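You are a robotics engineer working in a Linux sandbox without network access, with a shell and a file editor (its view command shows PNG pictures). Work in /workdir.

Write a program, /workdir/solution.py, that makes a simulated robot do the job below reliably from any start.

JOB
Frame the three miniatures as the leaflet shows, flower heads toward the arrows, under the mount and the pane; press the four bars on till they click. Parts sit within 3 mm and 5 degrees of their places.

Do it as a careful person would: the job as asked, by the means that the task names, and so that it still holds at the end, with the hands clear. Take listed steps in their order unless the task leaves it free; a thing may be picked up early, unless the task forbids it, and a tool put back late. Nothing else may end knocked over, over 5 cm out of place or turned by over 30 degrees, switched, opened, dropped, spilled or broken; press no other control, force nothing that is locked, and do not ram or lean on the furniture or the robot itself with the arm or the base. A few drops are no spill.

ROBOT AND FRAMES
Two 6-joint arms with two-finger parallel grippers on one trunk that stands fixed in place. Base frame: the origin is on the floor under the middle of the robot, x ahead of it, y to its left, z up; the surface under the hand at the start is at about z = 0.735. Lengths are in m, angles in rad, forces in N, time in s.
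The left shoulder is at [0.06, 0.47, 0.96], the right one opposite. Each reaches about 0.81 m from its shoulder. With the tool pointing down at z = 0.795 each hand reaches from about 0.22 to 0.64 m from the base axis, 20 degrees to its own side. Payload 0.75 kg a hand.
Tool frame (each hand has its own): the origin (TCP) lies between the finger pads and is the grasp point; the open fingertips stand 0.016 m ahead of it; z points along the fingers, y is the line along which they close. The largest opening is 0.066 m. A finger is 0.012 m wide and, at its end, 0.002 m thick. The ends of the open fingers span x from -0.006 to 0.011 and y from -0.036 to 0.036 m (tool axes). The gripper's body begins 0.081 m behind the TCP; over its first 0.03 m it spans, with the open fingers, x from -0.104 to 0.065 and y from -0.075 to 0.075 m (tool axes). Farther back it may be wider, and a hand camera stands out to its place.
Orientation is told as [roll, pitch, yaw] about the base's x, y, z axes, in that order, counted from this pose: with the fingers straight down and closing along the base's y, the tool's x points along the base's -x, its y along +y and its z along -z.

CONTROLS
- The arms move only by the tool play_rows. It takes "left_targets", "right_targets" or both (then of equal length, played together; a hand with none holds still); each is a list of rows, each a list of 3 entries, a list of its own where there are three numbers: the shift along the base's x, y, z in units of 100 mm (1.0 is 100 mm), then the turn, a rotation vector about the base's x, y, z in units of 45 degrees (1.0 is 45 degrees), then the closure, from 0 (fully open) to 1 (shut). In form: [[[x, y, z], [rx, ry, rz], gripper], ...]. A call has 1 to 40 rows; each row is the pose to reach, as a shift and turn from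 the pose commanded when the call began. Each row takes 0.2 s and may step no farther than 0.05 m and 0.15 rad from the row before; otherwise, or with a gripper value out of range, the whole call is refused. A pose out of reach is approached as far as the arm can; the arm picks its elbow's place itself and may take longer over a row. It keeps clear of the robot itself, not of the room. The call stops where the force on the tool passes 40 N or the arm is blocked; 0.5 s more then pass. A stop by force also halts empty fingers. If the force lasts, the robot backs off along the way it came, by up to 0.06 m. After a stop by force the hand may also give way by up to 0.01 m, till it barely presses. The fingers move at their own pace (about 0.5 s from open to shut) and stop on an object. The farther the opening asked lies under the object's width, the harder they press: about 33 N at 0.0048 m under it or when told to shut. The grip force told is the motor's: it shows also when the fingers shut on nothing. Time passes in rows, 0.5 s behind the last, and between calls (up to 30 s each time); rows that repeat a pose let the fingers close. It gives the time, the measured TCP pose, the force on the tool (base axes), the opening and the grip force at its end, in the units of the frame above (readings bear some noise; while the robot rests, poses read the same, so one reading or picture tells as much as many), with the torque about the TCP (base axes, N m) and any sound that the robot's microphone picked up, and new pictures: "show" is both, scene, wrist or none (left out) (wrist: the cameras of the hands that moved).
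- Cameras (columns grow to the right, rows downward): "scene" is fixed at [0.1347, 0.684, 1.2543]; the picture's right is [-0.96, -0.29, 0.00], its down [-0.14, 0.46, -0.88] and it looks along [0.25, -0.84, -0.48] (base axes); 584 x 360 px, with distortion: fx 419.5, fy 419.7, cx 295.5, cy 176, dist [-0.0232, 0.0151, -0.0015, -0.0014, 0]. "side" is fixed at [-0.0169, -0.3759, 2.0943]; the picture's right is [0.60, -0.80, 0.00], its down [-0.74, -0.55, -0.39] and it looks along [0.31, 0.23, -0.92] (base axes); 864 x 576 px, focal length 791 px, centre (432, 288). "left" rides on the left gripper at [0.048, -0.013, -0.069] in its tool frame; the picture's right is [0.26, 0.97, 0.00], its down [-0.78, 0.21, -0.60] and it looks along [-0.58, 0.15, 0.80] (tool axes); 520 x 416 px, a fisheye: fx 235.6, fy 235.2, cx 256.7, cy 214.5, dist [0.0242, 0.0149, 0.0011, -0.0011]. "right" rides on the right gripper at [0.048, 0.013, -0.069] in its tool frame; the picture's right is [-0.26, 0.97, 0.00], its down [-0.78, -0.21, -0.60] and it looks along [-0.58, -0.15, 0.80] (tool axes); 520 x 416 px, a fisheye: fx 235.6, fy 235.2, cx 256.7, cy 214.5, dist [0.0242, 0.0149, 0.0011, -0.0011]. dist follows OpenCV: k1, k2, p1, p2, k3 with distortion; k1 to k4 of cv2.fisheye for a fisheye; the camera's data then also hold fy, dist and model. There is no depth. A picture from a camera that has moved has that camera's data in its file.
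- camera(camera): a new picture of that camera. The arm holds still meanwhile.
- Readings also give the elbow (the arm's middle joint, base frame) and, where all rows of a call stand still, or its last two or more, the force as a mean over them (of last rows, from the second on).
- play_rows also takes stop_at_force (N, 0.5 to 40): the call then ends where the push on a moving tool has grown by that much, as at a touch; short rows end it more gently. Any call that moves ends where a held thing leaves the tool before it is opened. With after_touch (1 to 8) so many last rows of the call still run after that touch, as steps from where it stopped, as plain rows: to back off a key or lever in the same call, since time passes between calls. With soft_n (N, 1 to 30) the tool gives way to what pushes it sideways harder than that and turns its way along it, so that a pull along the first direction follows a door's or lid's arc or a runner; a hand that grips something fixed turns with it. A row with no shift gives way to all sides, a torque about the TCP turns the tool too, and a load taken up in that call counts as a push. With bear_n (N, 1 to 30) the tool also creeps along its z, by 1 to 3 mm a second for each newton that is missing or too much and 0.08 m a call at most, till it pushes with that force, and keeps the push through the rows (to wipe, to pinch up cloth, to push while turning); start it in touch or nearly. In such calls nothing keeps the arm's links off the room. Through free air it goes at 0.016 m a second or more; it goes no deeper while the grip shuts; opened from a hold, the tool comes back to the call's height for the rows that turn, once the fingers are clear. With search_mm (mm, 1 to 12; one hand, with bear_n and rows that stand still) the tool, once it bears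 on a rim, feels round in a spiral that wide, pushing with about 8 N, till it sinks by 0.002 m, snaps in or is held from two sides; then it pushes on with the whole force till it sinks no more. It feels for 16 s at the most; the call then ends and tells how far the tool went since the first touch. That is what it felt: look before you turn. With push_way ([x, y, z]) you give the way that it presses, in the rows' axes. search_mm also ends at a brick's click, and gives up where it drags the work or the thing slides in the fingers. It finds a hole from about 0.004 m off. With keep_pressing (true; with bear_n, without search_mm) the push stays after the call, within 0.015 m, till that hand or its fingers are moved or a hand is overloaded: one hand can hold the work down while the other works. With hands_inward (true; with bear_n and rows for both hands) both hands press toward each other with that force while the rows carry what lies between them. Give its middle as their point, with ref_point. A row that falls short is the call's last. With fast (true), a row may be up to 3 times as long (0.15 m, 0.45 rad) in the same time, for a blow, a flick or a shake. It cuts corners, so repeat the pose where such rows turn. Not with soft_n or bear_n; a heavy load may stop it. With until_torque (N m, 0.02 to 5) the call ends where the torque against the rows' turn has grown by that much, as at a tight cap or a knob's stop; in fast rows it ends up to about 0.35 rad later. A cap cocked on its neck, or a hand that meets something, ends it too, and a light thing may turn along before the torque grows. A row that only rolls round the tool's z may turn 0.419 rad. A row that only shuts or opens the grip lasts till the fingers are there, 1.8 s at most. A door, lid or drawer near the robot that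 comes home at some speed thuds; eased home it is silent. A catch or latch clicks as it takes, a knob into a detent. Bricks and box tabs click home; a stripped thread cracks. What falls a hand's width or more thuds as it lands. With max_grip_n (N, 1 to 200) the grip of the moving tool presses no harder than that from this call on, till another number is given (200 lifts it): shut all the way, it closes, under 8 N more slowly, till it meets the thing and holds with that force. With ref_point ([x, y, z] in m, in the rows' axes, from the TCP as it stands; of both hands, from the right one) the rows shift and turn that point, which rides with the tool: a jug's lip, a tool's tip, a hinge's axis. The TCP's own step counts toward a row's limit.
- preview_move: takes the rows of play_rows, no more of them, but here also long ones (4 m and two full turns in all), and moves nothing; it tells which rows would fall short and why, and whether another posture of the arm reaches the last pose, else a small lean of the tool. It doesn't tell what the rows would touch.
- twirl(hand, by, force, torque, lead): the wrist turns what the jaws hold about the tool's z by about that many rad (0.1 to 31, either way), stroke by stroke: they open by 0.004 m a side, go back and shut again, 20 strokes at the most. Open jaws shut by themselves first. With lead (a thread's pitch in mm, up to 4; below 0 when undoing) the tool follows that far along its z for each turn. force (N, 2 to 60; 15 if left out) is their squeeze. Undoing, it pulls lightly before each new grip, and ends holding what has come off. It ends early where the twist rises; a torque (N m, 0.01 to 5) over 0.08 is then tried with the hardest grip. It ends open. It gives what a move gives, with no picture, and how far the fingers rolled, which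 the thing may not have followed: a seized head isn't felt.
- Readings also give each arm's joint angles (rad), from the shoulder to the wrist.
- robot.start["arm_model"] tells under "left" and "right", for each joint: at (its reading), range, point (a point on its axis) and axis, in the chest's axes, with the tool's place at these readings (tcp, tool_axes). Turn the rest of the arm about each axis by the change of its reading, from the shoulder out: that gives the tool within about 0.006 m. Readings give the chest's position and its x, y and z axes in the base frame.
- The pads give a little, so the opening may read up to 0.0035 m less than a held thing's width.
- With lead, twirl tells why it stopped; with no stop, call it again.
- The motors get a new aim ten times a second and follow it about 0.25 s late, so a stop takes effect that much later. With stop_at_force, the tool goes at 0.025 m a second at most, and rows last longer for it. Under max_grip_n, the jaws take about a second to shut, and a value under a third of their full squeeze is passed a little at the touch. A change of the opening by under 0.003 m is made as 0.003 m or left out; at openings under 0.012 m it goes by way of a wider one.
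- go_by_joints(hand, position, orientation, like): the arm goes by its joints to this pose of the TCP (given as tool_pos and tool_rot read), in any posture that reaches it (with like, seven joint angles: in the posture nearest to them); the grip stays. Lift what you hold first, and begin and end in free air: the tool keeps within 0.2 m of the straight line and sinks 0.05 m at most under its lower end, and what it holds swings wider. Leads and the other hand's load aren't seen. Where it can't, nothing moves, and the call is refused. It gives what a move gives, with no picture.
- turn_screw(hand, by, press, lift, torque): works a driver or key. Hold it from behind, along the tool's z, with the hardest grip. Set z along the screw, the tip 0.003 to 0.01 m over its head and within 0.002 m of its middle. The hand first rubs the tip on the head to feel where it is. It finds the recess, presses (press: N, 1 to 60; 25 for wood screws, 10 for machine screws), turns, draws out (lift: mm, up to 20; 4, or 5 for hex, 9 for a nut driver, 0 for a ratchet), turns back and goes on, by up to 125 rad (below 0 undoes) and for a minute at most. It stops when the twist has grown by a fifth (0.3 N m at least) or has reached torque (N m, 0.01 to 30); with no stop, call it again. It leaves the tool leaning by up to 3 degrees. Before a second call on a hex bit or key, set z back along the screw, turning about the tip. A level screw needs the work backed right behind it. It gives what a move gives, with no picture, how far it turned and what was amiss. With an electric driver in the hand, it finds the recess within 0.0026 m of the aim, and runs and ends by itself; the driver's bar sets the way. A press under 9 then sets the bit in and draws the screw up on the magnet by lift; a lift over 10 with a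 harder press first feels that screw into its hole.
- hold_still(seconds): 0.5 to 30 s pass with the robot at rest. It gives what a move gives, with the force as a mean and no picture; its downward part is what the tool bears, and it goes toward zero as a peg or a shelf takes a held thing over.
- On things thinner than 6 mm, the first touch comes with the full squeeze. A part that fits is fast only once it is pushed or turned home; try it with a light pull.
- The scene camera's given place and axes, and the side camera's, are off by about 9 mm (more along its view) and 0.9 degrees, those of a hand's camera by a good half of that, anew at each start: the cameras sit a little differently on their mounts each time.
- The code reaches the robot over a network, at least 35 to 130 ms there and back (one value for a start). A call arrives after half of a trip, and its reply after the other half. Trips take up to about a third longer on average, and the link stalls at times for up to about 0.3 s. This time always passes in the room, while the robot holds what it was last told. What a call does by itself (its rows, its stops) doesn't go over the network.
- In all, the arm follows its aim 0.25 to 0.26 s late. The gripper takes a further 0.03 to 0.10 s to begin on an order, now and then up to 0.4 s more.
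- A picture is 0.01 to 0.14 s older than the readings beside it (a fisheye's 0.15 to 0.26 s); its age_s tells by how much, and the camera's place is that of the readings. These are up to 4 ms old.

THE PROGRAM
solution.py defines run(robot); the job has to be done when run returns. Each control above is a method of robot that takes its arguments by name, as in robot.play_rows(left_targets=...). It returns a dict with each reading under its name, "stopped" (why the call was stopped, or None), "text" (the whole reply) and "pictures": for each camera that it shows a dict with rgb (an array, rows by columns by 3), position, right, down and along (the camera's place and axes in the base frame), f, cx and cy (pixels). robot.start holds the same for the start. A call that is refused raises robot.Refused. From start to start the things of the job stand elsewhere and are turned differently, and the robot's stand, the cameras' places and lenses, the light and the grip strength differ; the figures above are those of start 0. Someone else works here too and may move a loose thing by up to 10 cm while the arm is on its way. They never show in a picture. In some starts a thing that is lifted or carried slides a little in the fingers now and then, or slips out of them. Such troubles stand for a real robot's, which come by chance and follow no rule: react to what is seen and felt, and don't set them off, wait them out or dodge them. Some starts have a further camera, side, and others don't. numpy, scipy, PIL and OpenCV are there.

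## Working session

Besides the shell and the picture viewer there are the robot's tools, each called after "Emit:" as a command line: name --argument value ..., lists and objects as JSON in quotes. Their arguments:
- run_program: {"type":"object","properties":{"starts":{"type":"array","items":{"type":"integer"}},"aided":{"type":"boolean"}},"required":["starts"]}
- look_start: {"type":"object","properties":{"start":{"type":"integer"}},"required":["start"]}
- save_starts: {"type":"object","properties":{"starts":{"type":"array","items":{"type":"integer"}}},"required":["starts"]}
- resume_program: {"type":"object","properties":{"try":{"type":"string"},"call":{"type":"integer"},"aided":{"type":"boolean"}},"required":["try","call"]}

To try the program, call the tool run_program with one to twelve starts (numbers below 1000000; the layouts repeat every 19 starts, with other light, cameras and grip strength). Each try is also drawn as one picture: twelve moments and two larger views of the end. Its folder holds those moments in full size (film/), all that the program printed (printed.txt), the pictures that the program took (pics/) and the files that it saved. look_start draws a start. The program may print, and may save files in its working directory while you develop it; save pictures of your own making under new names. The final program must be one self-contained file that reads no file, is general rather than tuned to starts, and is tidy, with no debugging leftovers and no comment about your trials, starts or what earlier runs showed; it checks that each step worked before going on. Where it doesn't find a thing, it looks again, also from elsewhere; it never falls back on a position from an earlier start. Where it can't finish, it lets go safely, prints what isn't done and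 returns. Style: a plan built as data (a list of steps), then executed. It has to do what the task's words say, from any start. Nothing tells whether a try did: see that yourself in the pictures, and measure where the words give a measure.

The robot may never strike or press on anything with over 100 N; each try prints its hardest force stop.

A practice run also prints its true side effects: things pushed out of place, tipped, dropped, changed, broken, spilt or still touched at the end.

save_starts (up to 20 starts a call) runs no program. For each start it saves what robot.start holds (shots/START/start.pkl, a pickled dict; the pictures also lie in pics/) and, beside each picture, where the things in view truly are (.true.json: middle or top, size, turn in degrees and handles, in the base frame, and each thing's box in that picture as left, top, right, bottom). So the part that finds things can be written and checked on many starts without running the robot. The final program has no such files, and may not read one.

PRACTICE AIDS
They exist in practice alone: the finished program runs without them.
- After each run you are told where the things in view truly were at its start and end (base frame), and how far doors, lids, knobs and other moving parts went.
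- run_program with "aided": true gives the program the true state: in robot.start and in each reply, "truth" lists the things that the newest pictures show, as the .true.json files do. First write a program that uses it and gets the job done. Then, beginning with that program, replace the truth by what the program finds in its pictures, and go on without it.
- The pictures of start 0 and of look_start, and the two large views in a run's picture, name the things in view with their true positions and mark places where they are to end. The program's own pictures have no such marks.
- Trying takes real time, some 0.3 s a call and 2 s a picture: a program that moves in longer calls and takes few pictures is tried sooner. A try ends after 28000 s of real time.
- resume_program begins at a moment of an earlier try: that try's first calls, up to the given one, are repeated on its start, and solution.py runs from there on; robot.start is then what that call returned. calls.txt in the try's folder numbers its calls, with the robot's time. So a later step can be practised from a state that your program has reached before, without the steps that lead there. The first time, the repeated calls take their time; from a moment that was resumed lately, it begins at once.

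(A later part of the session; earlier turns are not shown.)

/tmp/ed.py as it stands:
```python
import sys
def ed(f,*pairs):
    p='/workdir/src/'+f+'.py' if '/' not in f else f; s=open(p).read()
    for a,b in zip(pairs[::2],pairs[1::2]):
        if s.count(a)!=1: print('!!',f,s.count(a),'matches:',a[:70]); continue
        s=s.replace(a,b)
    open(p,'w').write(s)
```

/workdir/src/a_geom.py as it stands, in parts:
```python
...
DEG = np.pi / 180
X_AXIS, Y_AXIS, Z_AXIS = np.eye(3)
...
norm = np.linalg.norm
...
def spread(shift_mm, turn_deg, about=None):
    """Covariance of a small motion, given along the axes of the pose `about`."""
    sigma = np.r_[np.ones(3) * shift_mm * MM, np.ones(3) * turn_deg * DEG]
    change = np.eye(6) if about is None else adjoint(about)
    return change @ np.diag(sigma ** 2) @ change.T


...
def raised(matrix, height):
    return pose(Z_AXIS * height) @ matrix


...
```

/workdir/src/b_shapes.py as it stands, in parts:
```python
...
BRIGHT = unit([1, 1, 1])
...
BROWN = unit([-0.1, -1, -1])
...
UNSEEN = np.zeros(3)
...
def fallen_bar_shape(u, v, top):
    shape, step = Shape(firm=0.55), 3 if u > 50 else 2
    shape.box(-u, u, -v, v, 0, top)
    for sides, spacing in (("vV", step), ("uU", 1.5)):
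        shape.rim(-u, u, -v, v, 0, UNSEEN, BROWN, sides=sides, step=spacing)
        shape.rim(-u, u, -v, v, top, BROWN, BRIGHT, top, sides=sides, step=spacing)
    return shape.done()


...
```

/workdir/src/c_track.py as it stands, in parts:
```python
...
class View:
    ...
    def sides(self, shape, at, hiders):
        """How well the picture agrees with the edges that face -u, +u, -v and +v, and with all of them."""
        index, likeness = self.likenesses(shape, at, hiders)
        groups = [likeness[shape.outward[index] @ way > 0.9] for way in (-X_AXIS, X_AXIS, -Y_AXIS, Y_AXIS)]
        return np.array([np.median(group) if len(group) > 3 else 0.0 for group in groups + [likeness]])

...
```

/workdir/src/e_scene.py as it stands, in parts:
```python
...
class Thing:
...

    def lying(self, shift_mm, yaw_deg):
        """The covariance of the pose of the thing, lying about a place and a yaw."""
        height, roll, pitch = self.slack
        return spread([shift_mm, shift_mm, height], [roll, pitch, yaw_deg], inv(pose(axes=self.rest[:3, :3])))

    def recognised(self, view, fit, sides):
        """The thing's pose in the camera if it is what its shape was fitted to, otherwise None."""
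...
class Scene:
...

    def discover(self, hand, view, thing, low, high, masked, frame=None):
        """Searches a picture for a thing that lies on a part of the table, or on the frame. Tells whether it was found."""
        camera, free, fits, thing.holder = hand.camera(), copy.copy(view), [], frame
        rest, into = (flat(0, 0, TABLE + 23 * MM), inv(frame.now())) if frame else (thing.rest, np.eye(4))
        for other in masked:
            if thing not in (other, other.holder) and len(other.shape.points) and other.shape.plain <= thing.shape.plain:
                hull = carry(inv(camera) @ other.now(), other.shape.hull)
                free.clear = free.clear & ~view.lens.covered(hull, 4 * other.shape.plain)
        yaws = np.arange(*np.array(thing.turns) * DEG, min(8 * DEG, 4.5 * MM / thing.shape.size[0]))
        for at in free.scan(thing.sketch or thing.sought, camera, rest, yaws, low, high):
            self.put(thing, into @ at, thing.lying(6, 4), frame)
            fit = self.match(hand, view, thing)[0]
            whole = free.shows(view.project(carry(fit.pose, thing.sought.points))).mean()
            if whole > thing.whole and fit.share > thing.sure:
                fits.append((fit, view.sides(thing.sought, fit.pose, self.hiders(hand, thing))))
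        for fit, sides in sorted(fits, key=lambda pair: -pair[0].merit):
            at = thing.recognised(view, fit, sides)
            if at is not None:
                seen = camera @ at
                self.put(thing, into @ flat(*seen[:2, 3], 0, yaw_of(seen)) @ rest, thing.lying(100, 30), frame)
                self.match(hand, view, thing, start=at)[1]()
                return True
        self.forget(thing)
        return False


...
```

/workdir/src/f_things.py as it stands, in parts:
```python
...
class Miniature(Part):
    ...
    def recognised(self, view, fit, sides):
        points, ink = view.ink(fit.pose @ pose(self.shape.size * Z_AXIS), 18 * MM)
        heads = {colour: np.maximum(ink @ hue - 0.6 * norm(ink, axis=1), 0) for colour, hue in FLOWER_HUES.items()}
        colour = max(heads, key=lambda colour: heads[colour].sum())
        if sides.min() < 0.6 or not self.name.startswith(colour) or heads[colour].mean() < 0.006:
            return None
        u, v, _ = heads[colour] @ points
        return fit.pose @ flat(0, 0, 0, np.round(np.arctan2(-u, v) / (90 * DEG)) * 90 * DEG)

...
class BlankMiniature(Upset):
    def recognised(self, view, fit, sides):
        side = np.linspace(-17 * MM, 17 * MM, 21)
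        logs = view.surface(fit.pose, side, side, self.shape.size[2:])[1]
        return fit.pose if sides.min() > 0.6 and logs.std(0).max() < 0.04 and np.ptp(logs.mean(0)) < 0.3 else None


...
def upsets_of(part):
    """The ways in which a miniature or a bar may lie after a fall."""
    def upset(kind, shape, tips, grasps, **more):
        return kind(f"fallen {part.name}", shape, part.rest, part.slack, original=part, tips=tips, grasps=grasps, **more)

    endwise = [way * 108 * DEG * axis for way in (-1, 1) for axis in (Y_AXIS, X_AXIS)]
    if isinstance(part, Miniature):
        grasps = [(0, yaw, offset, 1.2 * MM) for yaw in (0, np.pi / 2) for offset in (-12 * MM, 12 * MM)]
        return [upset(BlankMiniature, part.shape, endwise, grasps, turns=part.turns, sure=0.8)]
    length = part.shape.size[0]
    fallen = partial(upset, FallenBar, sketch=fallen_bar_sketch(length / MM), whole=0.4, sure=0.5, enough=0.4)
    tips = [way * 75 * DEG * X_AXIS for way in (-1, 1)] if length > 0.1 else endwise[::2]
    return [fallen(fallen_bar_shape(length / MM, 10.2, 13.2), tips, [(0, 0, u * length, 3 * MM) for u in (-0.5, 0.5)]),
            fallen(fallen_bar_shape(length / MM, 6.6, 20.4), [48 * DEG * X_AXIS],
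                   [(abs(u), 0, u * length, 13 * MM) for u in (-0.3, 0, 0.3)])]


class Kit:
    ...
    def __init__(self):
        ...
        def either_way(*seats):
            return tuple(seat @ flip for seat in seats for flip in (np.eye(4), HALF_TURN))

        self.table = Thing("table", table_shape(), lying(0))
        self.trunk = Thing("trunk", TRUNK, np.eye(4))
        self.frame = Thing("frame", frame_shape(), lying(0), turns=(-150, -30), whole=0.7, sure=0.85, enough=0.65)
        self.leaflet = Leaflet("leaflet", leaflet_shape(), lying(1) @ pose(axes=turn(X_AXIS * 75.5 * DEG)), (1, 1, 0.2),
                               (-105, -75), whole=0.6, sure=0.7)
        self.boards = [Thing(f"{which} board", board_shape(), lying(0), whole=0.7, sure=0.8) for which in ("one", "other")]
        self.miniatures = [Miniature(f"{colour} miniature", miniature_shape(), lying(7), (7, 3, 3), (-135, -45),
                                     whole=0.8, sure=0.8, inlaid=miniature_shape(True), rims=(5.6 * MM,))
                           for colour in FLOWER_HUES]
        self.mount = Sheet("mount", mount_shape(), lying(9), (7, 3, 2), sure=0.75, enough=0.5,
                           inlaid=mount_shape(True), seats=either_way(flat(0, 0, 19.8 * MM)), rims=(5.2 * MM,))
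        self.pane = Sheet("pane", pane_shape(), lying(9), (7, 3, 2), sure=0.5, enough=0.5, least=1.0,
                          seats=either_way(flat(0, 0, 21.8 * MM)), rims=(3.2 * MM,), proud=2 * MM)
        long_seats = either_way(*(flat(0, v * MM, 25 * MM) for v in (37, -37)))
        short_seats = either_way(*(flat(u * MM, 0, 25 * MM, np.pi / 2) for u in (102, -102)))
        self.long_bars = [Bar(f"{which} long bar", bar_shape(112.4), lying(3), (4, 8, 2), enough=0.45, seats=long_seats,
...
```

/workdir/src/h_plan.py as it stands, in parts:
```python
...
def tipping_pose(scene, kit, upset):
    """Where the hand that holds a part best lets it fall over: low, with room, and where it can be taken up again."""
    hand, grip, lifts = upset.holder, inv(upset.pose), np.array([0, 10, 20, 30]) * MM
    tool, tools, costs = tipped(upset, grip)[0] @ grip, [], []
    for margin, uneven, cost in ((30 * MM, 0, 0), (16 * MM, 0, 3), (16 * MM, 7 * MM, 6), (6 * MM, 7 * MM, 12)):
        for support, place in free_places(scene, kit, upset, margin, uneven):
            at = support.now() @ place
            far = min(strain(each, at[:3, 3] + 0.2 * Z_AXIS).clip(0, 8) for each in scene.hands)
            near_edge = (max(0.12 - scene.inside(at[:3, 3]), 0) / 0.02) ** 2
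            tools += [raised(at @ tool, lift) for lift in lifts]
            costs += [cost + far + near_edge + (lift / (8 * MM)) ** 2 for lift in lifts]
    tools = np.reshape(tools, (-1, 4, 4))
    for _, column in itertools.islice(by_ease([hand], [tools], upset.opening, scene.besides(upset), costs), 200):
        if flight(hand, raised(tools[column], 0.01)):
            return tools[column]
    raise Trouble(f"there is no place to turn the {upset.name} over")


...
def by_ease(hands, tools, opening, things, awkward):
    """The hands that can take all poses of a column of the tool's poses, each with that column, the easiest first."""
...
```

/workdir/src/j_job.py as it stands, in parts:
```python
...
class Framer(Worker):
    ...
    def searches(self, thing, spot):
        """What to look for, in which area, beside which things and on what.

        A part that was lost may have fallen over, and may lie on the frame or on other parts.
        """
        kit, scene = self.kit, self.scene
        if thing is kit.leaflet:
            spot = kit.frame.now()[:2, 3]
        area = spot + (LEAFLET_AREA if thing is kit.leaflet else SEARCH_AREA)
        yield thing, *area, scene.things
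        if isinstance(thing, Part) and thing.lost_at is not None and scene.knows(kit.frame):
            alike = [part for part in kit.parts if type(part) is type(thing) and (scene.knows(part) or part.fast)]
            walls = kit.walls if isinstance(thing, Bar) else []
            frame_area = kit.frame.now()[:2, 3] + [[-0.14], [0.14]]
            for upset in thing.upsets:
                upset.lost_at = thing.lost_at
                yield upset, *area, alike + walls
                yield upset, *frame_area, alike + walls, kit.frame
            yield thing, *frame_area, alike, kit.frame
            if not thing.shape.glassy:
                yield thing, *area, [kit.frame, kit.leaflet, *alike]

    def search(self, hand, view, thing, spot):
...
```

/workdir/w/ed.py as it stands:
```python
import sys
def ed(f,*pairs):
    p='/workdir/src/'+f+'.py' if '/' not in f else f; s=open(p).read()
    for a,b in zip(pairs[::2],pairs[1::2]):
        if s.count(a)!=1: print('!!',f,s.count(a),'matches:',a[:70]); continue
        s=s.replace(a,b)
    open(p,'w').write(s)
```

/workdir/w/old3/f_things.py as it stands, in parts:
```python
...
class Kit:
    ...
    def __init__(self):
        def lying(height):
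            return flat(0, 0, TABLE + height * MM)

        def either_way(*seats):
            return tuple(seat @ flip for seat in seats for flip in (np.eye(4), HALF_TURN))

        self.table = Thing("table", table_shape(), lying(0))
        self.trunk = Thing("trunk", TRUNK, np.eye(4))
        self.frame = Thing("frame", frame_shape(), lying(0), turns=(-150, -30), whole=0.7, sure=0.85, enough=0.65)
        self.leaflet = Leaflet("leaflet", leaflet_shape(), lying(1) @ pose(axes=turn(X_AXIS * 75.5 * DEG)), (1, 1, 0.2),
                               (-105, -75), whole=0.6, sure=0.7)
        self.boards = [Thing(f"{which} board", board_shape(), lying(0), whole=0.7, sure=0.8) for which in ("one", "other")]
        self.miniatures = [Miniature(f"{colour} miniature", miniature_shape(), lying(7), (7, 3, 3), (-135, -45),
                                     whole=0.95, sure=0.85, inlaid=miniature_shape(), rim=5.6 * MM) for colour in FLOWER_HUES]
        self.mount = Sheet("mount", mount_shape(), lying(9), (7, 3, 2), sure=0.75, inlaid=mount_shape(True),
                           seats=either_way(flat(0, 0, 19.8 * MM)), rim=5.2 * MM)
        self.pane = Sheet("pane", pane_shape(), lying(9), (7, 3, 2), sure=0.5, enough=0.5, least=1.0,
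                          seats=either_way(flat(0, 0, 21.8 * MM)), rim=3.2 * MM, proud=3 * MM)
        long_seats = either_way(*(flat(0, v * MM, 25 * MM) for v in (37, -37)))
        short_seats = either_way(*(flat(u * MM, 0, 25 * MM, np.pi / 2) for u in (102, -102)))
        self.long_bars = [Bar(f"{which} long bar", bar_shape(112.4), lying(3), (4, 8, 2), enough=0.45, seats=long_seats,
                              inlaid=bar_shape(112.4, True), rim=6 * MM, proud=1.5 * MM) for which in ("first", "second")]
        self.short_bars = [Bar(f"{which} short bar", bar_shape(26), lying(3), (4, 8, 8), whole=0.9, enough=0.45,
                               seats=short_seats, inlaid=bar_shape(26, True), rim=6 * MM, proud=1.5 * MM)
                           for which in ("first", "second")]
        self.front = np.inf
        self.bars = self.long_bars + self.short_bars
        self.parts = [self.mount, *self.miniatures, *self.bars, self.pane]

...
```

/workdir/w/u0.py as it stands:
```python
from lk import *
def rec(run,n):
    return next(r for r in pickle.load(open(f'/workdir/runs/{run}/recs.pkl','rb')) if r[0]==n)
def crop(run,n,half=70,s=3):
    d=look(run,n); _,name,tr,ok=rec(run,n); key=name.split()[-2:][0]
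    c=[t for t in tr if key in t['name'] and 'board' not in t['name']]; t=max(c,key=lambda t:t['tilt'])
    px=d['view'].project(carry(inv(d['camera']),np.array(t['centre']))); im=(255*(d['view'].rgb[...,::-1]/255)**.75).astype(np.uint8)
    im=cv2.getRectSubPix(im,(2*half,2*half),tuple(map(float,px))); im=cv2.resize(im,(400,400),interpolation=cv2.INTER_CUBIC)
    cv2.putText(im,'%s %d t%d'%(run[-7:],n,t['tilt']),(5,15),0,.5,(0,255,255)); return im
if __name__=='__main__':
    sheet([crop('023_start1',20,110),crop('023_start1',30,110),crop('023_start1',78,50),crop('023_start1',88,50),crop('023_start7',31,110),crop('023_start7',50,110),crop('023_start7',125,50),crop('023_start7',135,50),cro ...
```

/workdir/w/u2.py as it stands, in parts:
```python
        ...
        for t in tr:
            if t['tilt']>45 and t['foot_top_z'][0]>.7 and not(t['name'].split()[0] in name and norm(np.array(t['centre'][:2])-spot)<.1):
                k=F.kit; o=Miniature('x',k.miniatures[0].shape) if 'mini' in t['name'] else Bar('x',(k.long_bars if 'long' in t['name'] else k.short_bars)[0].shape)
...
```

View /workdir/w/a.png

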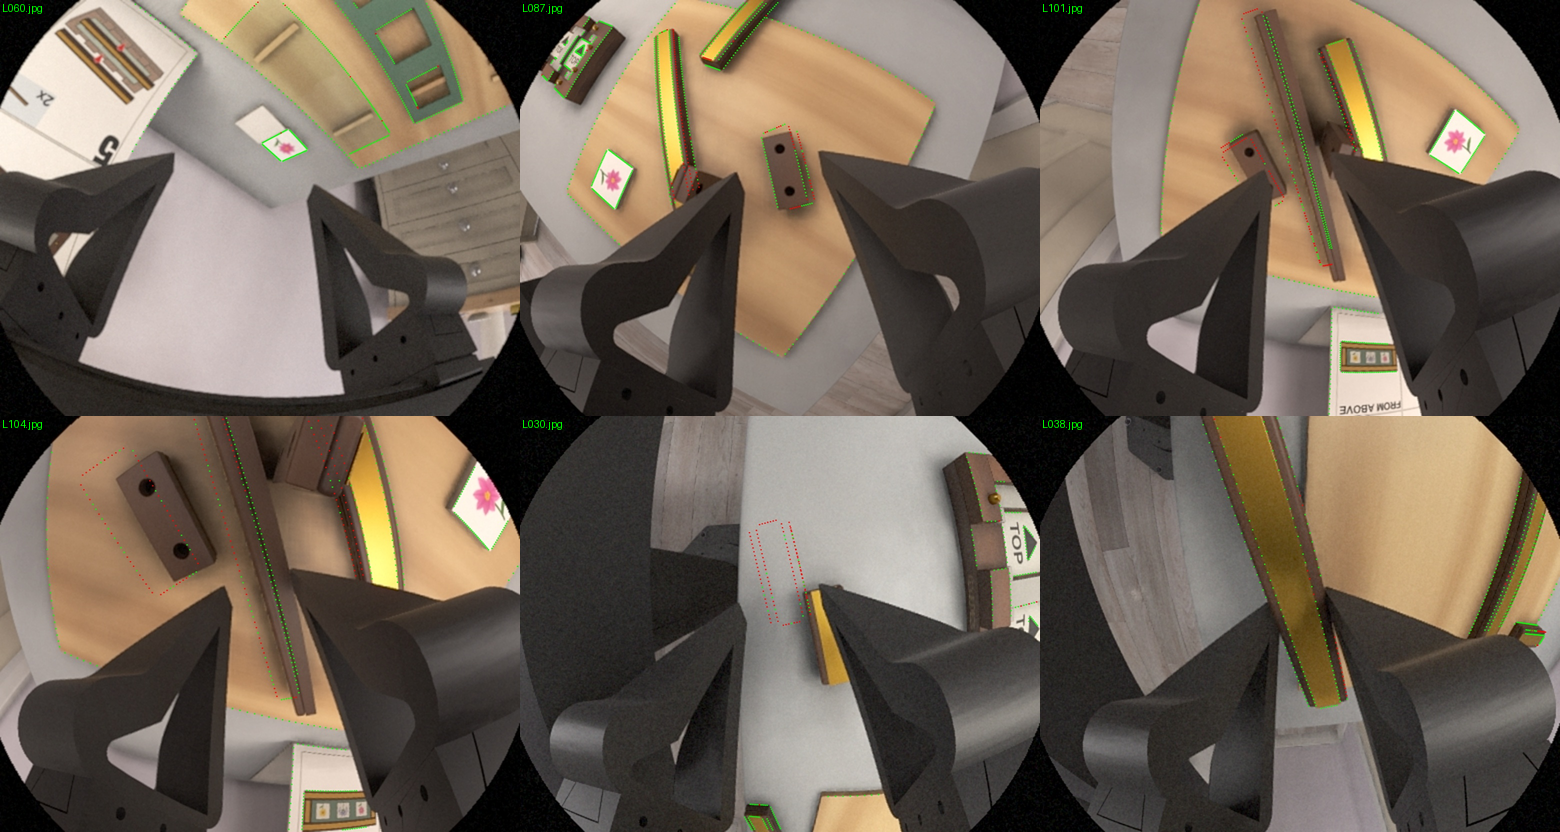

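```bash
cd /workdir/w; export OMP_NUM_THREADS=1 OPENBLAS_NUM_THREADS=1
python3 - <<'E'
from ed import ed
ed('b_shapes','top, BROWN, BRIGHT, top, sides=sides, step=spacing)','top, BROWN, UNSEEN, sides=sides, step=spacing)')
ed('f_things','''    def lying(self, shift_mm, yaw_deg):
        """A part that was lost may lie higher, and lean on something."""
        lean = np.minimum(15, 0.8 / self.shape.size[1::-1])
        return super().lying(shift_mm, yaw_deg) + (self.lost_at is not None) * spread([0, 0, 8], [*lean, 0])

''','',
'''        if sides.min() < 0.6 or not''','''        if (sides > 0.6).sum() < 4 or not''','''if sides.min() > 0.6 and logs''','''if (sides > 0.6).sum() >= 4 and logs''',
'whole=0.8, sure=0.8, inlaid','sure=0.75, inlaid','turns=part.turns, sure=0.8)','turns=part.turns, sure=0.7)',
'''    endwise = [way * 108 * DEG * axis for way in (-1, 1) for axis in (Y_AXIS, X_AXIS)]
    if''','''    def either_way(degrees, *axes):
        return [way * degrees * DEG * axis for way in (-1, 1) for axis in axes]

    if''','part.shape, endwise, grasps','part.shape, either_way(108, X_AXIS, Y_AXIS), grasps',
'''[way * 75 * DEG * X_AXIS for way in (-1, 1)] if length > 0.1 else endwise[::2]''','''either_way(84, X_AXIS) if length > 0.1 else either_way(118, Y_AXIS)''')
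ed('e_scene','''    def discover(self, hand, view, thing, low, high, masked, frame=None):
        """Searches a picture for a thing that lies on a part of the table, or on the frame. Tells whether it was found."""
''','''    def discover(self, hand, view, thing, low, high, masked, askew=False, frame=None):
        """Searches a picture for a thing on a part of the table, or on the frame. Tells whether it was found.

        A thing that lies askew may be higher than usual, and lean on something.
        """
        lean = spread([0, 0, 8], [*np.minimum(15, 0.8 / thing.shape.size[1::-1]), 0]) * askew
''','thing.lying(6, 4), frame)','thing.lying(6, 4) + lean, frame)','thing.lying(100, 30), frame)','thing.lying(100, 30) + lean, frame)')
ed('j_job','''                upset.lost_at = thing.lost_at
                yield upset, *area, alike + walls
                yield upset, *frame_area, alike + walls, kit.frame
            yield thing, *frame_area, alike, kit.frame
            if not thing.shape.glassy:
                yield thing, *area, [kit.frame, kit.leaflet, *alike]
''','''                yield upset, *area, [kit.frame, *alike]
            for upset in thing.upsets:
                yield upset, *frame_area, alike + walls, True, kit.frame
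            yield thing, *frame_area, alike, not thing.shape.glassy, kit.frame
            for guise in () if thing.shape.glassy else (thing, *thing.upsets):
                yield guise, *area, [kit.frame, *alike], True
''')
ed('h_plan','''    for _, column in itertools.islice(by_ease([hand], [tools], upset''','''    for _, column in itertools.islice(by_ease([hand], [tools, raised(tools, 0.05)], upset''')
ed('/workdir/w/u2.py',"not(t['name'].split()[0] in name and norm(np.array(t['centre'][:2])-spot)<.1)","t is not min([q for q in tr if name.split()[-2:][0] in q['name'] and 'board' not in q['name']] or [None],key=lambda q:q and norm(np.array(q['centre'][:2])-spot)-.05*(q['tilt']>45)*(name[:6]=='first '))")
E
(python3 u2.py 023_start1 023_start15 024_start1 > o1.txt 2>&1 &) ; timeout 560 python3 u2.py 023_start7 024_start7 024_start15 | grep -v -E "was True: (Bar|Sheet|Mini)" ; sleep 5; cat o1.txt | grep -v -E "was True: (Bar|Sheet|Mini)"
```

```text
_start7 21 first long b was False: FallenBar w13 off [-4. 16. -6.] yaw -92/-98 tilt 20/6 4s
_start7 31 first long b was False: FallenBar w20 off [1. 4. 1.] yaw -81/-85 tilt 3/156 5s
_start7 32 first long b was False: - [(2, 0.735), (156, 0.754)] 13s
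_start7 33 first long b was False: FallenBar w13 off [-61.  36.  -4.] yaw -94/-85 tilt 18/156 7s
_start7 41 second long  was False: - [(2, 0.735), (156, 0.754)] 13s
_start7 50 second long  was False: FallenBar w13 off [ 7.  7. -1.] yaw 130/131 tilt 4/88 4s
_start7 51 second long  was False: FallenBar w13 off [6. 6. 1.] yaw 130/131 tilt 3/88 4s
_start7 52 second long  was False: FallenBar w13 off [ 32. -23.  -1.] yaw 131/131 tilt 4/88 5s
_start7 125 pink miniatu was False: BlankMiniature w42 off [ 0.  6. -0.] yaw -107/73 tilt 0/180 1s
_start7 126 pink miniatu was False: BlankMiniature w42 off [ 0.  5. -0.] yaw -107/73 tilt 0/180 1s
_start7 127 pink miniatu was False: BlankMiniature w42 off [ 0.  6. -1.] yaw -107/73 tilt 0/180 1s
_start7 135 purple minia was False: Miniature w42 off [-1.  5. -1.] yaw -85/-86 tilt 1/1 3s
_start7 136 purple minia was False: Miniature w42 off [-1.  5. -1.] yaw -86/-86 tilt 1/1 3s
_start7 137 purple minia was False: Miniature w42 off [-1.  5. -1.] yaw -86/-86 tilt 1/1 3s
_start7 20 pink miniatu was True: BlankMiniature w42 off [ 6.  6. -1.] yaw -91/179 tilt 0/180 1s
_start7 36 first short  was True: FallenBar w20 off [ 7.  5. -1.] yaw -91/-1 tilt 3/180 1s
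_start7 44 first short  was False: - [(8, 0.735), (90, 0.741)] 5s
_start7 45 first short  was False: FallenBar w13 off [ 22.   5. -19.] yaw 178/176 tilt 6/90 2s
_start7 46 first short  was False: FallenBar w13 off [  9.   8. -19.] yaw 20/176 tilt 17/90 5s
_start7 54 first long b was True: FallenBar w13 off [10.  6. -3.] yaw 178/177 tilt 0/90 5s
_start7 70 purple minia was True: BlankMiniature w42 off [ 3.  6. -0.] yaw -94/-95 tilt 1/180 1s
_start7 86 second short was True: FallenBar w20 off [6. 6. 0.] yaw -136/134 tilt 1/180 2s
_start7 100 second long  was True: FallenBar w13 off [6. 7. 1.] yaw -143/-143 tilt 1/90 4s
_start7 106 second long  was True: FallenBar w13 off [4. 6. 1.] yaw -142/-143 tilt 1/90 4s
_start7 112 second long  was True: FallenBar w13 off [5. 6. 1.] yaw -143/-143 tilt 1/90 4s
start15 20 pink miniatu was True: BlankMiniature w42 off [ 5. -6.  0.] yaw -90/-179 tilt 0/180 1s
start15 46 purple minia was True: BlankMiniature w42 off [ 5. -6.  0.] yaw -90/-89 tilt 0/180 1s
start15 62 second short was True: FallenBar w20 off [-2. -4.  1.] yaw -93/-1 tilt 3/180 1s
start15 70 second short was False: - [(0, 0.735), (90, 0.741)] 5s
start15 71 second short was False: - [(0, 0.735), (90, 0.741)] 5s
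start15 72 second short was False: FallenBar w13 off [  1.  -3. -21.] yaw -161/0 tilt 14/90 6s
_start1 20 first long b was False: FallenBar w13 off [-17. -40.  -3.] yaw -100/79 tilt 8/90 6s
_start1 21 first long b was False: FallenBar w13 off [-14. -35.  -4.] yaw 78/79 tilt 14/90 7s
_start1 22 first long b was False: FallenBar w20 off [-4. 21. -7.] yaw -96/79 tilt 11/90 6s
_start1 30 second long  was False: FallenBar w13 off [-6. -5. -8.] yaw -102/78 tilt 9/90 7s
_start1 31 second long  was False: FallenBar w13 off [-63.  25.   4.] yaw -85/78 tilt 8/90 6s
_start1 32 second long  was False: FallenBar w13 off [-5. -2. -7.] yaw -101/78 tilt 15/90 7s
_start1 40 first short  was False: Bar w20 off [ 1. -1.  5.] yaw -53/-141 tilt 8/12 5s
_start1 58 first short  was False: - [(0, 0.741), (0, 0.0)] 6s
_start1 59 first short  was False: FallenBar w13 off [ 59. 160.  20.] yaw -80/72 tilt 13/0 4s
_start1 60 first short  was False: FallenBar w13 off [ 73. 166.   1.] yaw -59/72 tilt 1/0 3s
_start1 68 second short was False: Bar w20 off [ 1. -2. -0.] yaw -170/100 tilt 2/0 1s
_start1 69 second short was False: Bar w20 off [ 1. -3.  0.] yaw -170/100 tilt 4/0 1s
_start1 78 second short was False: FallenBar w13 off [ 1. -3.  2.] yaw 43/134 tilt 2/90 3s
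_start1 79 second short was False: FallenBar w13 off [-4.  2.  3.] yaw -136/134 tilt 1/90 3s
_start1 80 second short was False: FallenBar w13 off [ 1. -2.  3.] yaw 42/134 tilt 2/90 2s
_start1 88 pink miniatu was False: Miniature w42 off [ 4. -3. -3.] yaw -86/-85 tilt 9/17 3s
_start1 89 pink miniatu was False: Miniature w42 off [ 4. -3. -1.] yaw -85/-85 tilt 15/17 3s
_start1 90 pink miniatu was False: Miniature w42 off [ 4. -3. -0.] yaw -85/-85 tilt 16/17 3s
start15 21 first long b was False: FallenBar w20 off [-1. -3.  2.] yaw -62/-61 tilt 7/178 3s
start15 22 first long b was False: FallenBar w20 off [-1. -7. 16.] yaw -59/-61 tilt 11/178 5s
start15 23 first long b was False: FallenBar w20 off [-1. -2.  2.] yaw 118/-61 tilt 4/178 3s
Traceback (most recent call last):
  File "/workdir/w/u2.py", line 28, in <module>
    ctr=carry(g.now(),g.shape.hull.mean(0)); t=min(c,key=lambda t:norm(ctr-t['centre']))
                                               ~~~^^^^^^^^^^^^^^^^^^^^^^^^^^^^^^^^^^^^^^
ValueError: min() iterable argument is empty
```

```bash
cd /workdir; ls; wc -l src/*.py; cat w/mk.sh; ls runs | tail -20
```

```text
pics
runs
shots
solution.py
src
start0
w
   114 src/a_geom.py
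   275 src/b_shapes.py
   285 src/c_track.py
   144 src/d_arm.py
   268 src/e_scene.py
   248 src/f_things.py
    82 src/g_move.py
   206 src/h_plan.py
   277 src/i_skills.py
   271 src/j_job.py
  2170 total
#!/bin/bash
# mk.sh test.py : solution.py = sources + test
cd /workdir; python3 - "$@" <<'P'
import sys,glob,re
s='\n\n\n'.join(open(f).read().strip() for f in sorted(glob.glob('src/[a-y]_*.py'))+sys.argv[1:])+'\n'
open('solution.py','w').write(re.sub(r'\n{4,}','\n\n\n',s))
P
python3 -c "import ast;ast.parse(open('/workdir/solution.py').read())"
017_start84
017_start87
017_start89
017_start93
017_start94
018_start87
019_start87
020_start76
020_start82
020_start87
021_start87
021_start94
022_start1
022_start7
023_start1
023_start15
023_start7
024_start1
024_start15
024_start7
```

```bash
cd /workdir; cat src/j_job.py
```

```text
# ---------------------------------------------------------------- the job

TABLE_SPOTS = [(0.3, -0.03), (0.51, -0.08), (0.52, -0.28), (0.55, -0.47), (0.3, -0.42), (0.3, -0.22),
               (0.3, 0.1), (0.48, 0.2), (0.48, 0.38), (0.3, 0.35)]
SEARCH_AREA = np.array([(-0.17, -0.25), (0.3, 0.25)])
LEAFLET_AREA = np.array([(0, -0.2), (0.3, 0.2)])
WALL_PIECE = 33.6 * MM
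WAYS_TO_LOOK = [(0.235, 0), (0.19, 35 * DEG), (0.19, -35 * DEG)]


class Framer(Worker):
    """The steps of the job, each of which makes one attempt."""

    def look_at(self, spot, distance, yaw, lean=None):
        """Looks at a spot of the table. Gives the hand and its picture, or nothing if no hand gets there."""
        axes = leaning_down(yaw, -np.interp(spot[0], (0.3, 0.65), (0, 33 * DEG)) if lean is None else lean)
        tool = pose((max(spot[0], 0.28), spot[1], TABLE) - distance * axes[:, 2], axes)
        for hand in sorted(self.hands, key=lambda hand: (bool(hand.load()), abs(hand.chain.shoulder[1] - spot[1]))):
            room = distances(carry(tool, hand.bulk()), self.scene.besides(hand.load())).min()
            if room > 0.012 and strain(hand, hand.chain.wrist(tool)) < np.inf and hand.can_take(tool, FULL_OPENING):
                self.travel(hand, tool, FULL_OPENING)
                return hand, self.look(hand)[0]
        return None, None

    def searches(self, thing, spot):
        """What to look for, in which area, beside which things and on what.

        A part that was lost may have fallen over, and may lie on the frame or on other parts.
        """
        kit, scene = self.kit, self.scene
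        if thing is kit.leaflet:
            spot = kit.frame.now()[:2, 3]
        area = spot + (LEAFLET_AREA if thing is kit.leaflet else SEARCH_AREA)
        yield thing, *area, scene.things
        if isinstance(thing, Part) and thing.lost_at is not None and scene.knows(kit.frame):
            alike = [part for part in kit.parts if type(part) is type(thing) and (scene.knows(part) or part.fast)]
            walls = kit.walls if isinstance(thing, Bar) else []
            frame_area = kit.frame.now()[:2, 3] + [[-0.14], [0.14]]
            for upset in thing.upsets:
                yield upset, *area, [kit.frame, *alike]
            for upset in thing.upsets:
                yield upset, *frame_area, alike + walls, True, kit.frame
            yield thing, *frame_area, alike, not thing.shape.glassy, kit.frame
            for guise in () if thing.shape.glassy else (thing, *thing.upsets):
                yield guise, *area, [kit.frame, *alike], True

    def search(self, hand, view, thing, spot):
        """Searches a picture about a spot. Gives what it found, if anything."""
        return next((way[0] for way in self.searches(thing, spot) if self.scene.discover(hand, view, *way)), None)

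    def find(self, things, also=()):
        """Looks for things, first where they were lost and then all over the table, and for some more on the way."""
        located = self.scene.located
        stops = [(thing.lost_at[:2, 3], way, ()) for thing in things if thing.lost_at is not None and not located(thing)
                 for way in np.roll(WAYS_TO_LOOK, 1 - thing.losses, 0)]
        stops += [(spot, way, () if way[1] else also) for way in WAYS_TO_LOOK for spot in TABLE_SPOTS]
        for spot, way, extra in stops:
            missing = [thing for thing in (*extra, *things) if not located(thing)]
            if not missing:
                return
            hand, view = self.look_at(spot, *way)
            for thing in missing if hand else ():
                found = self.search(hand, view, thing, spot)
                if found and thing.lost_at is None:
                    self.scene.spanned = np.vstack([self.scene.spanned, carry(thing.now(), thing.shape.hull)])
                elif found is thing and not thing.back_in_place():
                    thing.lost_at = None
        if not located(*things):
            raise Trouble("not found: " + ", ".join(thing.name for thing in things if not located(thing)))

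    def find_parts(self):
        self.find(self.kit.loose_parts(), self.kit.boards)
        self.furnish_board()

    def fallen(self):
        return [upset for upset in self.kit.upsets if self.scene.knows(upset)]

    def furnish_board(self):
        """Gives the board on which the pictures lay at first its stands."""
        kit = self.kit
        if kit.pictures_spot is None:
            kit.pictures_spot = np.median([part.now()[:3, 3] for part in (*kit.miniatures, kit.mount, kit.pane)], 0)
        for board in kit.boards:
            if self.scene.knows(board) and norm(board.now()[:3, 3] - kit.pictures_spot) < 0.15:
                board.shape = board_shape(stands=True)

    def read_leaflet(self):
        """Gives each miniature the seat in which the leaflet's drawing from above shows its flower."""
        leaflet, hues = self.kit.leaflet, []
        for distance, yaw in ((0.165, 0), (0.18, 20 * DEG), (0.18, -20 * DEG)):
            foot = carry(leaflet.now(), DRAWN_WINDOWS[1] * X_AXIS)
            hand, view = self.look_at(foot[:2], distance, yaw, -40 * DEG)
            at = hand and inv(hand.camera()) @ leaflet.now()
            if hand and view.shows(view.project(carry(at, DRAWN_WINDOWS))).all():
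                hues.append(leaflet.hues(view, at))
                scores = {order: np.mean(hues, 0)[order, range(3)].sum() for order in itertools.permutations(range(3))}
                second, best = sorted(scores, key=scores.get)[-2:]
                if scores[best] > scores[second] + 0.03:
                    for miniature, window in zip(self.kit.miniatures, best):
                        miniature.seats = (flat((window - 1) * 60 * MM, 0, 13.8 * MM),)
                    return
        self.lose(leaflet, "could not be read")

    def overreach(self, reach):
        """How far the frame lies beyond where the nearer arm, stretched so far, gets to its middle."""
        x, y, _ = self.kit.frame.now()[:3, 3]
        ahead, across, _ = min((np.abs((x, y, 0) - hand.chain.shoulder) for hand in self.hands), key=norm)
        return ahead - np.sqrt(reach ** 2 - (across - 0.085) ** 2)

    def frame_is_near(self):
        return self.overreach(0.58) < 0 or any(bar.seated for bar in self.kit.bars)

    def pull_frame(self):
        """Takes the frame by its near wall, between two notches, and draws it as far as is needed and there is room."""
        frame = self.kit.frame
        for part in filter(None, (hand.load() for hand in self.hands)):
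            self.put_down(part)
        others = [thing for thing in self.scene.besides(frame, self.kit.table) if thing.holder is not frame]
        outline = carry(frame.now(), frame.shape.points * (1, 1, 0.2))
        pulls = np.linspace(self.overreach(0.555), self.overreach(0.575), 6)
        pull = next((pull for pull in pulls if distances(outline - pull * X_AXIS, others).min() > 6 * MM), pulls[-1])
        grips, awkward = leaning_grips([(0, np.pi / 2, -39 * MM, 16 * MM)])
        grips, away = np.vstack([pose(u * X_AXIS) @ grips for u in (-0.03, 0.03)]), pose(-pull * X_AXIS)
        tools = np.array([frame.now() @ grips, away @ frame.now() @ grips])
        hand, column = easiest(self.hands, tools, opening_for(WALL_PIECE), self.scene.things, np.tile(awkward, 2))
        self.grasp(hand, frame, grips[column], WALL_PIECE)
        start = hand.now()
        with suppress(Trouble):
            self.steer(hand, raised(away @ start, MM), free=False)
        self.jaws(hand, opening_for(WALL_PIECE))
        drawn = hand.now() @ inv(start) @ frame.pose
        self.scene.put(frame, flat(*drawn[:2, 3], frame.pose[2, 3], yaw_of(drawn)), frame.lying(3, 3))
        self.lift_off(hand)

    def next_leg(self, part):
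        taken = [bar.pose[:3, 3] for bar in self.kit.bars if bar.seated]
        goals = [(self.kit.frame, seat) for seat in part.seats if all(norm(seat[:3, 3] - spot) > 0.02 for spot in taken)]
        cost, leg = route(self.scene, part, goals)
        if cost > 2 * LEG_COST:
            cost, leg = route(self.scene, part, goals, resting_places(self.scene, self.kit, part))
        if leg is None:
            with suppress(Trouble):
                self.find(self.kit.boards)
            self.furnish_board()
            raise Trouble(f"there is no way to bring the {part.name} to its place")
        return leg

    def bring(self, part):
        """Carries a part to its seat, or to a resting place on the way there."""
        if part.holder not in self.hands or not self.scene.knows(part):
            leg = self.next_leg(part)
            self.pick(leg.hand, part, leg.grip)
        leg = self.next_leg(part)
        self.clicks_counted = self.clicks()
        try:
            stuck = not self.lay(part, leg) and leg.support is self.kit.frame
        except Trouble:
            if part in self.scene.things or part.misfit(leg.target())[0] > 10 * MM:
                raise
            stuck = False
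        if stuck:
            self.put_down(part)
            raise Trouble(f"the {part.name} does not go in from this grip")
        self.release(part, leg)
        if part.seated and isinstance(part, Miniature):
            self.build_in(part)

    def build_in(self, part):
        """Counts a part as a piece of the frame from now on."""
        frame = self.kit.frame
        seat = min(part.seats, key=lambda seat: part.misfit(frame.now() @ seat)[0])
        part.pose = seat if isinstance(part, Bar) else flat(*part.pose[:2, 3], seat[2, 3], yaw_of(part.pose))
        part.seated = part.fast = True
        self.scene.forget(part)
        if part.inlaid:
            frame.shape = frame.shape.topped(part.inlaid, part.pose)

    def feel_pane(self):
        """Feels whether the pane lies lower than the frame's rim, and rubs it in while it doesn't."""
        frame, mount, pane = self.kit.frame, self.kit.mount, self.kit.pane
        rim, middle = np.array([(30, -39, 25), (0, 0, 24)]) * MM
        hand, axes = toucher(self.scene, carry(frame.now(), [rim, middle]))
        level = self.touch(hand, axes, frame, rim)
        for size in np.array([3, 5, 8, 0]) * MM:
            depth = level - self.touch(hand, axes, frame, middle)
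            if depth > 0.4 * MM or not size:
                break
            self.rub_about(hand, size)
            self.lift_off(hand)
        self.lift_off(hand)
        if depth > 3.2 * MM:
            self.lose(pane, "is not in the frame")
        if depth <= 0.4 * MM:
            pane.pose, pane.seated = flat(*pane.pose[:2, 3], rim[2], yaw_of(pane.pose)), False
            raise Trouble("the pane lies on the rim")
        self.build_in(mount)
        self.build_in(pane)

    def press(self, bar):
        """Presses a bar on until it clicks. While it doesn't, its ends are rubbed onto their pins; at last it is laid anew."""
        top, end = bar.shape.size * Z_AXIS, max(bar.shape.size[0] - 27 * MM, 0) * X_AXIS
        for loose_ends in ((), (top - end, top + end)):
            for point in loose_ends:
                hand, axes = toucher(self.scene, carry(bar.now(), [point]))
                self.touch(hand, axes, bar, point)
                self.rub_about(hand, 2 * MM)
                self.lift_off(hand)
            hand, axes = toucher(self.scene, carry(bar.now(), [top]))
            self.touch(hand, axes, bar, top)
            if self.clicks() > self.clicks_counted or self.bear_down(hand):
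                self.build_in(bar)
                return self.lift_off(hand)
            hand.shunned.append(hand.now())
            self.scene.loosen(bar, spread(1, 1))
            self.lift_off(hand)
        bar.seated = False

    def withdraw(self):
        """Puts down what is still held and takes both hands clear."""
        for hand in sorted(self.hands, key=lambda hand: hand.load() is None):
            for last_try in (False, False, True, True):
                with suppress(Trouble, hand.robot.Refused):
                    if hand.load() and last_try:
                        self.let_go(hand)
                    elif hand.load():
                        self.put_down(hand.load())
                    self.park(hand)
                    break


@dataclass
class Step:
    name: str
    attempt: Callable
    done: Callable
    tries: int


def make_plan(framer):
    kit = framer.kit

    def laying(part):
        return Step(f"lay the {part.name} in", partial(framer.bring, part), lambda: part.seated, 14)

    def pressing(bar):
        return Step(f"press the {bar.name} on", partial(framer.press, bar), lambda: bar.fast, 6)

    return [
        Step("find the frame", partial(framer.find, [kit.frame]), lambda: framer.scene.knows(kit.frame), 3),
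        Step("find the leaflet", partial(framer.find, [kit.leaflet]), lambda: framer.scene.knows(kit.leaflet), 3),
        Step("read the leaflet", framer.read_leaflet, lambda: all(part.seats for part in kit.miniatures), 3),
        Step("find the parts", framer.find_parts, lambda: framer.scene.located(*kit.loose_parts()), 3),
        Step("turn over what has fallen", lambda: framer.turn_over(framer.fallen()[0]), lambda: not framer.fallen(), 10),
        Step("bring the frame within reach", framer.pull_frame, framer.frame_is_near, 4),
        *map(laying, (*kit.miniatures, kit.mount, kit.pane)),
        Step("feel that the pane lies flat", framer.feel_pane, lambda: kit.pane.fast, 5),
        *(step for bar in kit.bars for step in (laying(bar), pressing(bar))),
    ]


def run(robot):
    framer = Framer(robot)
    plan = make_plan(framer)
    while (step := next((step for step in plan if not step.done()), None)) and step.tries:
        try:
            step.attempt()
        except (Trouble, robot.Refused) as trouble:
            print(f"{step.name}: {trouble}")
        step.tries -= not step.done()
    framer.withdraw()
    print("Not done: " + "; ".join(step.name for step in plan if not step.done()) if step else "Done.")
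```

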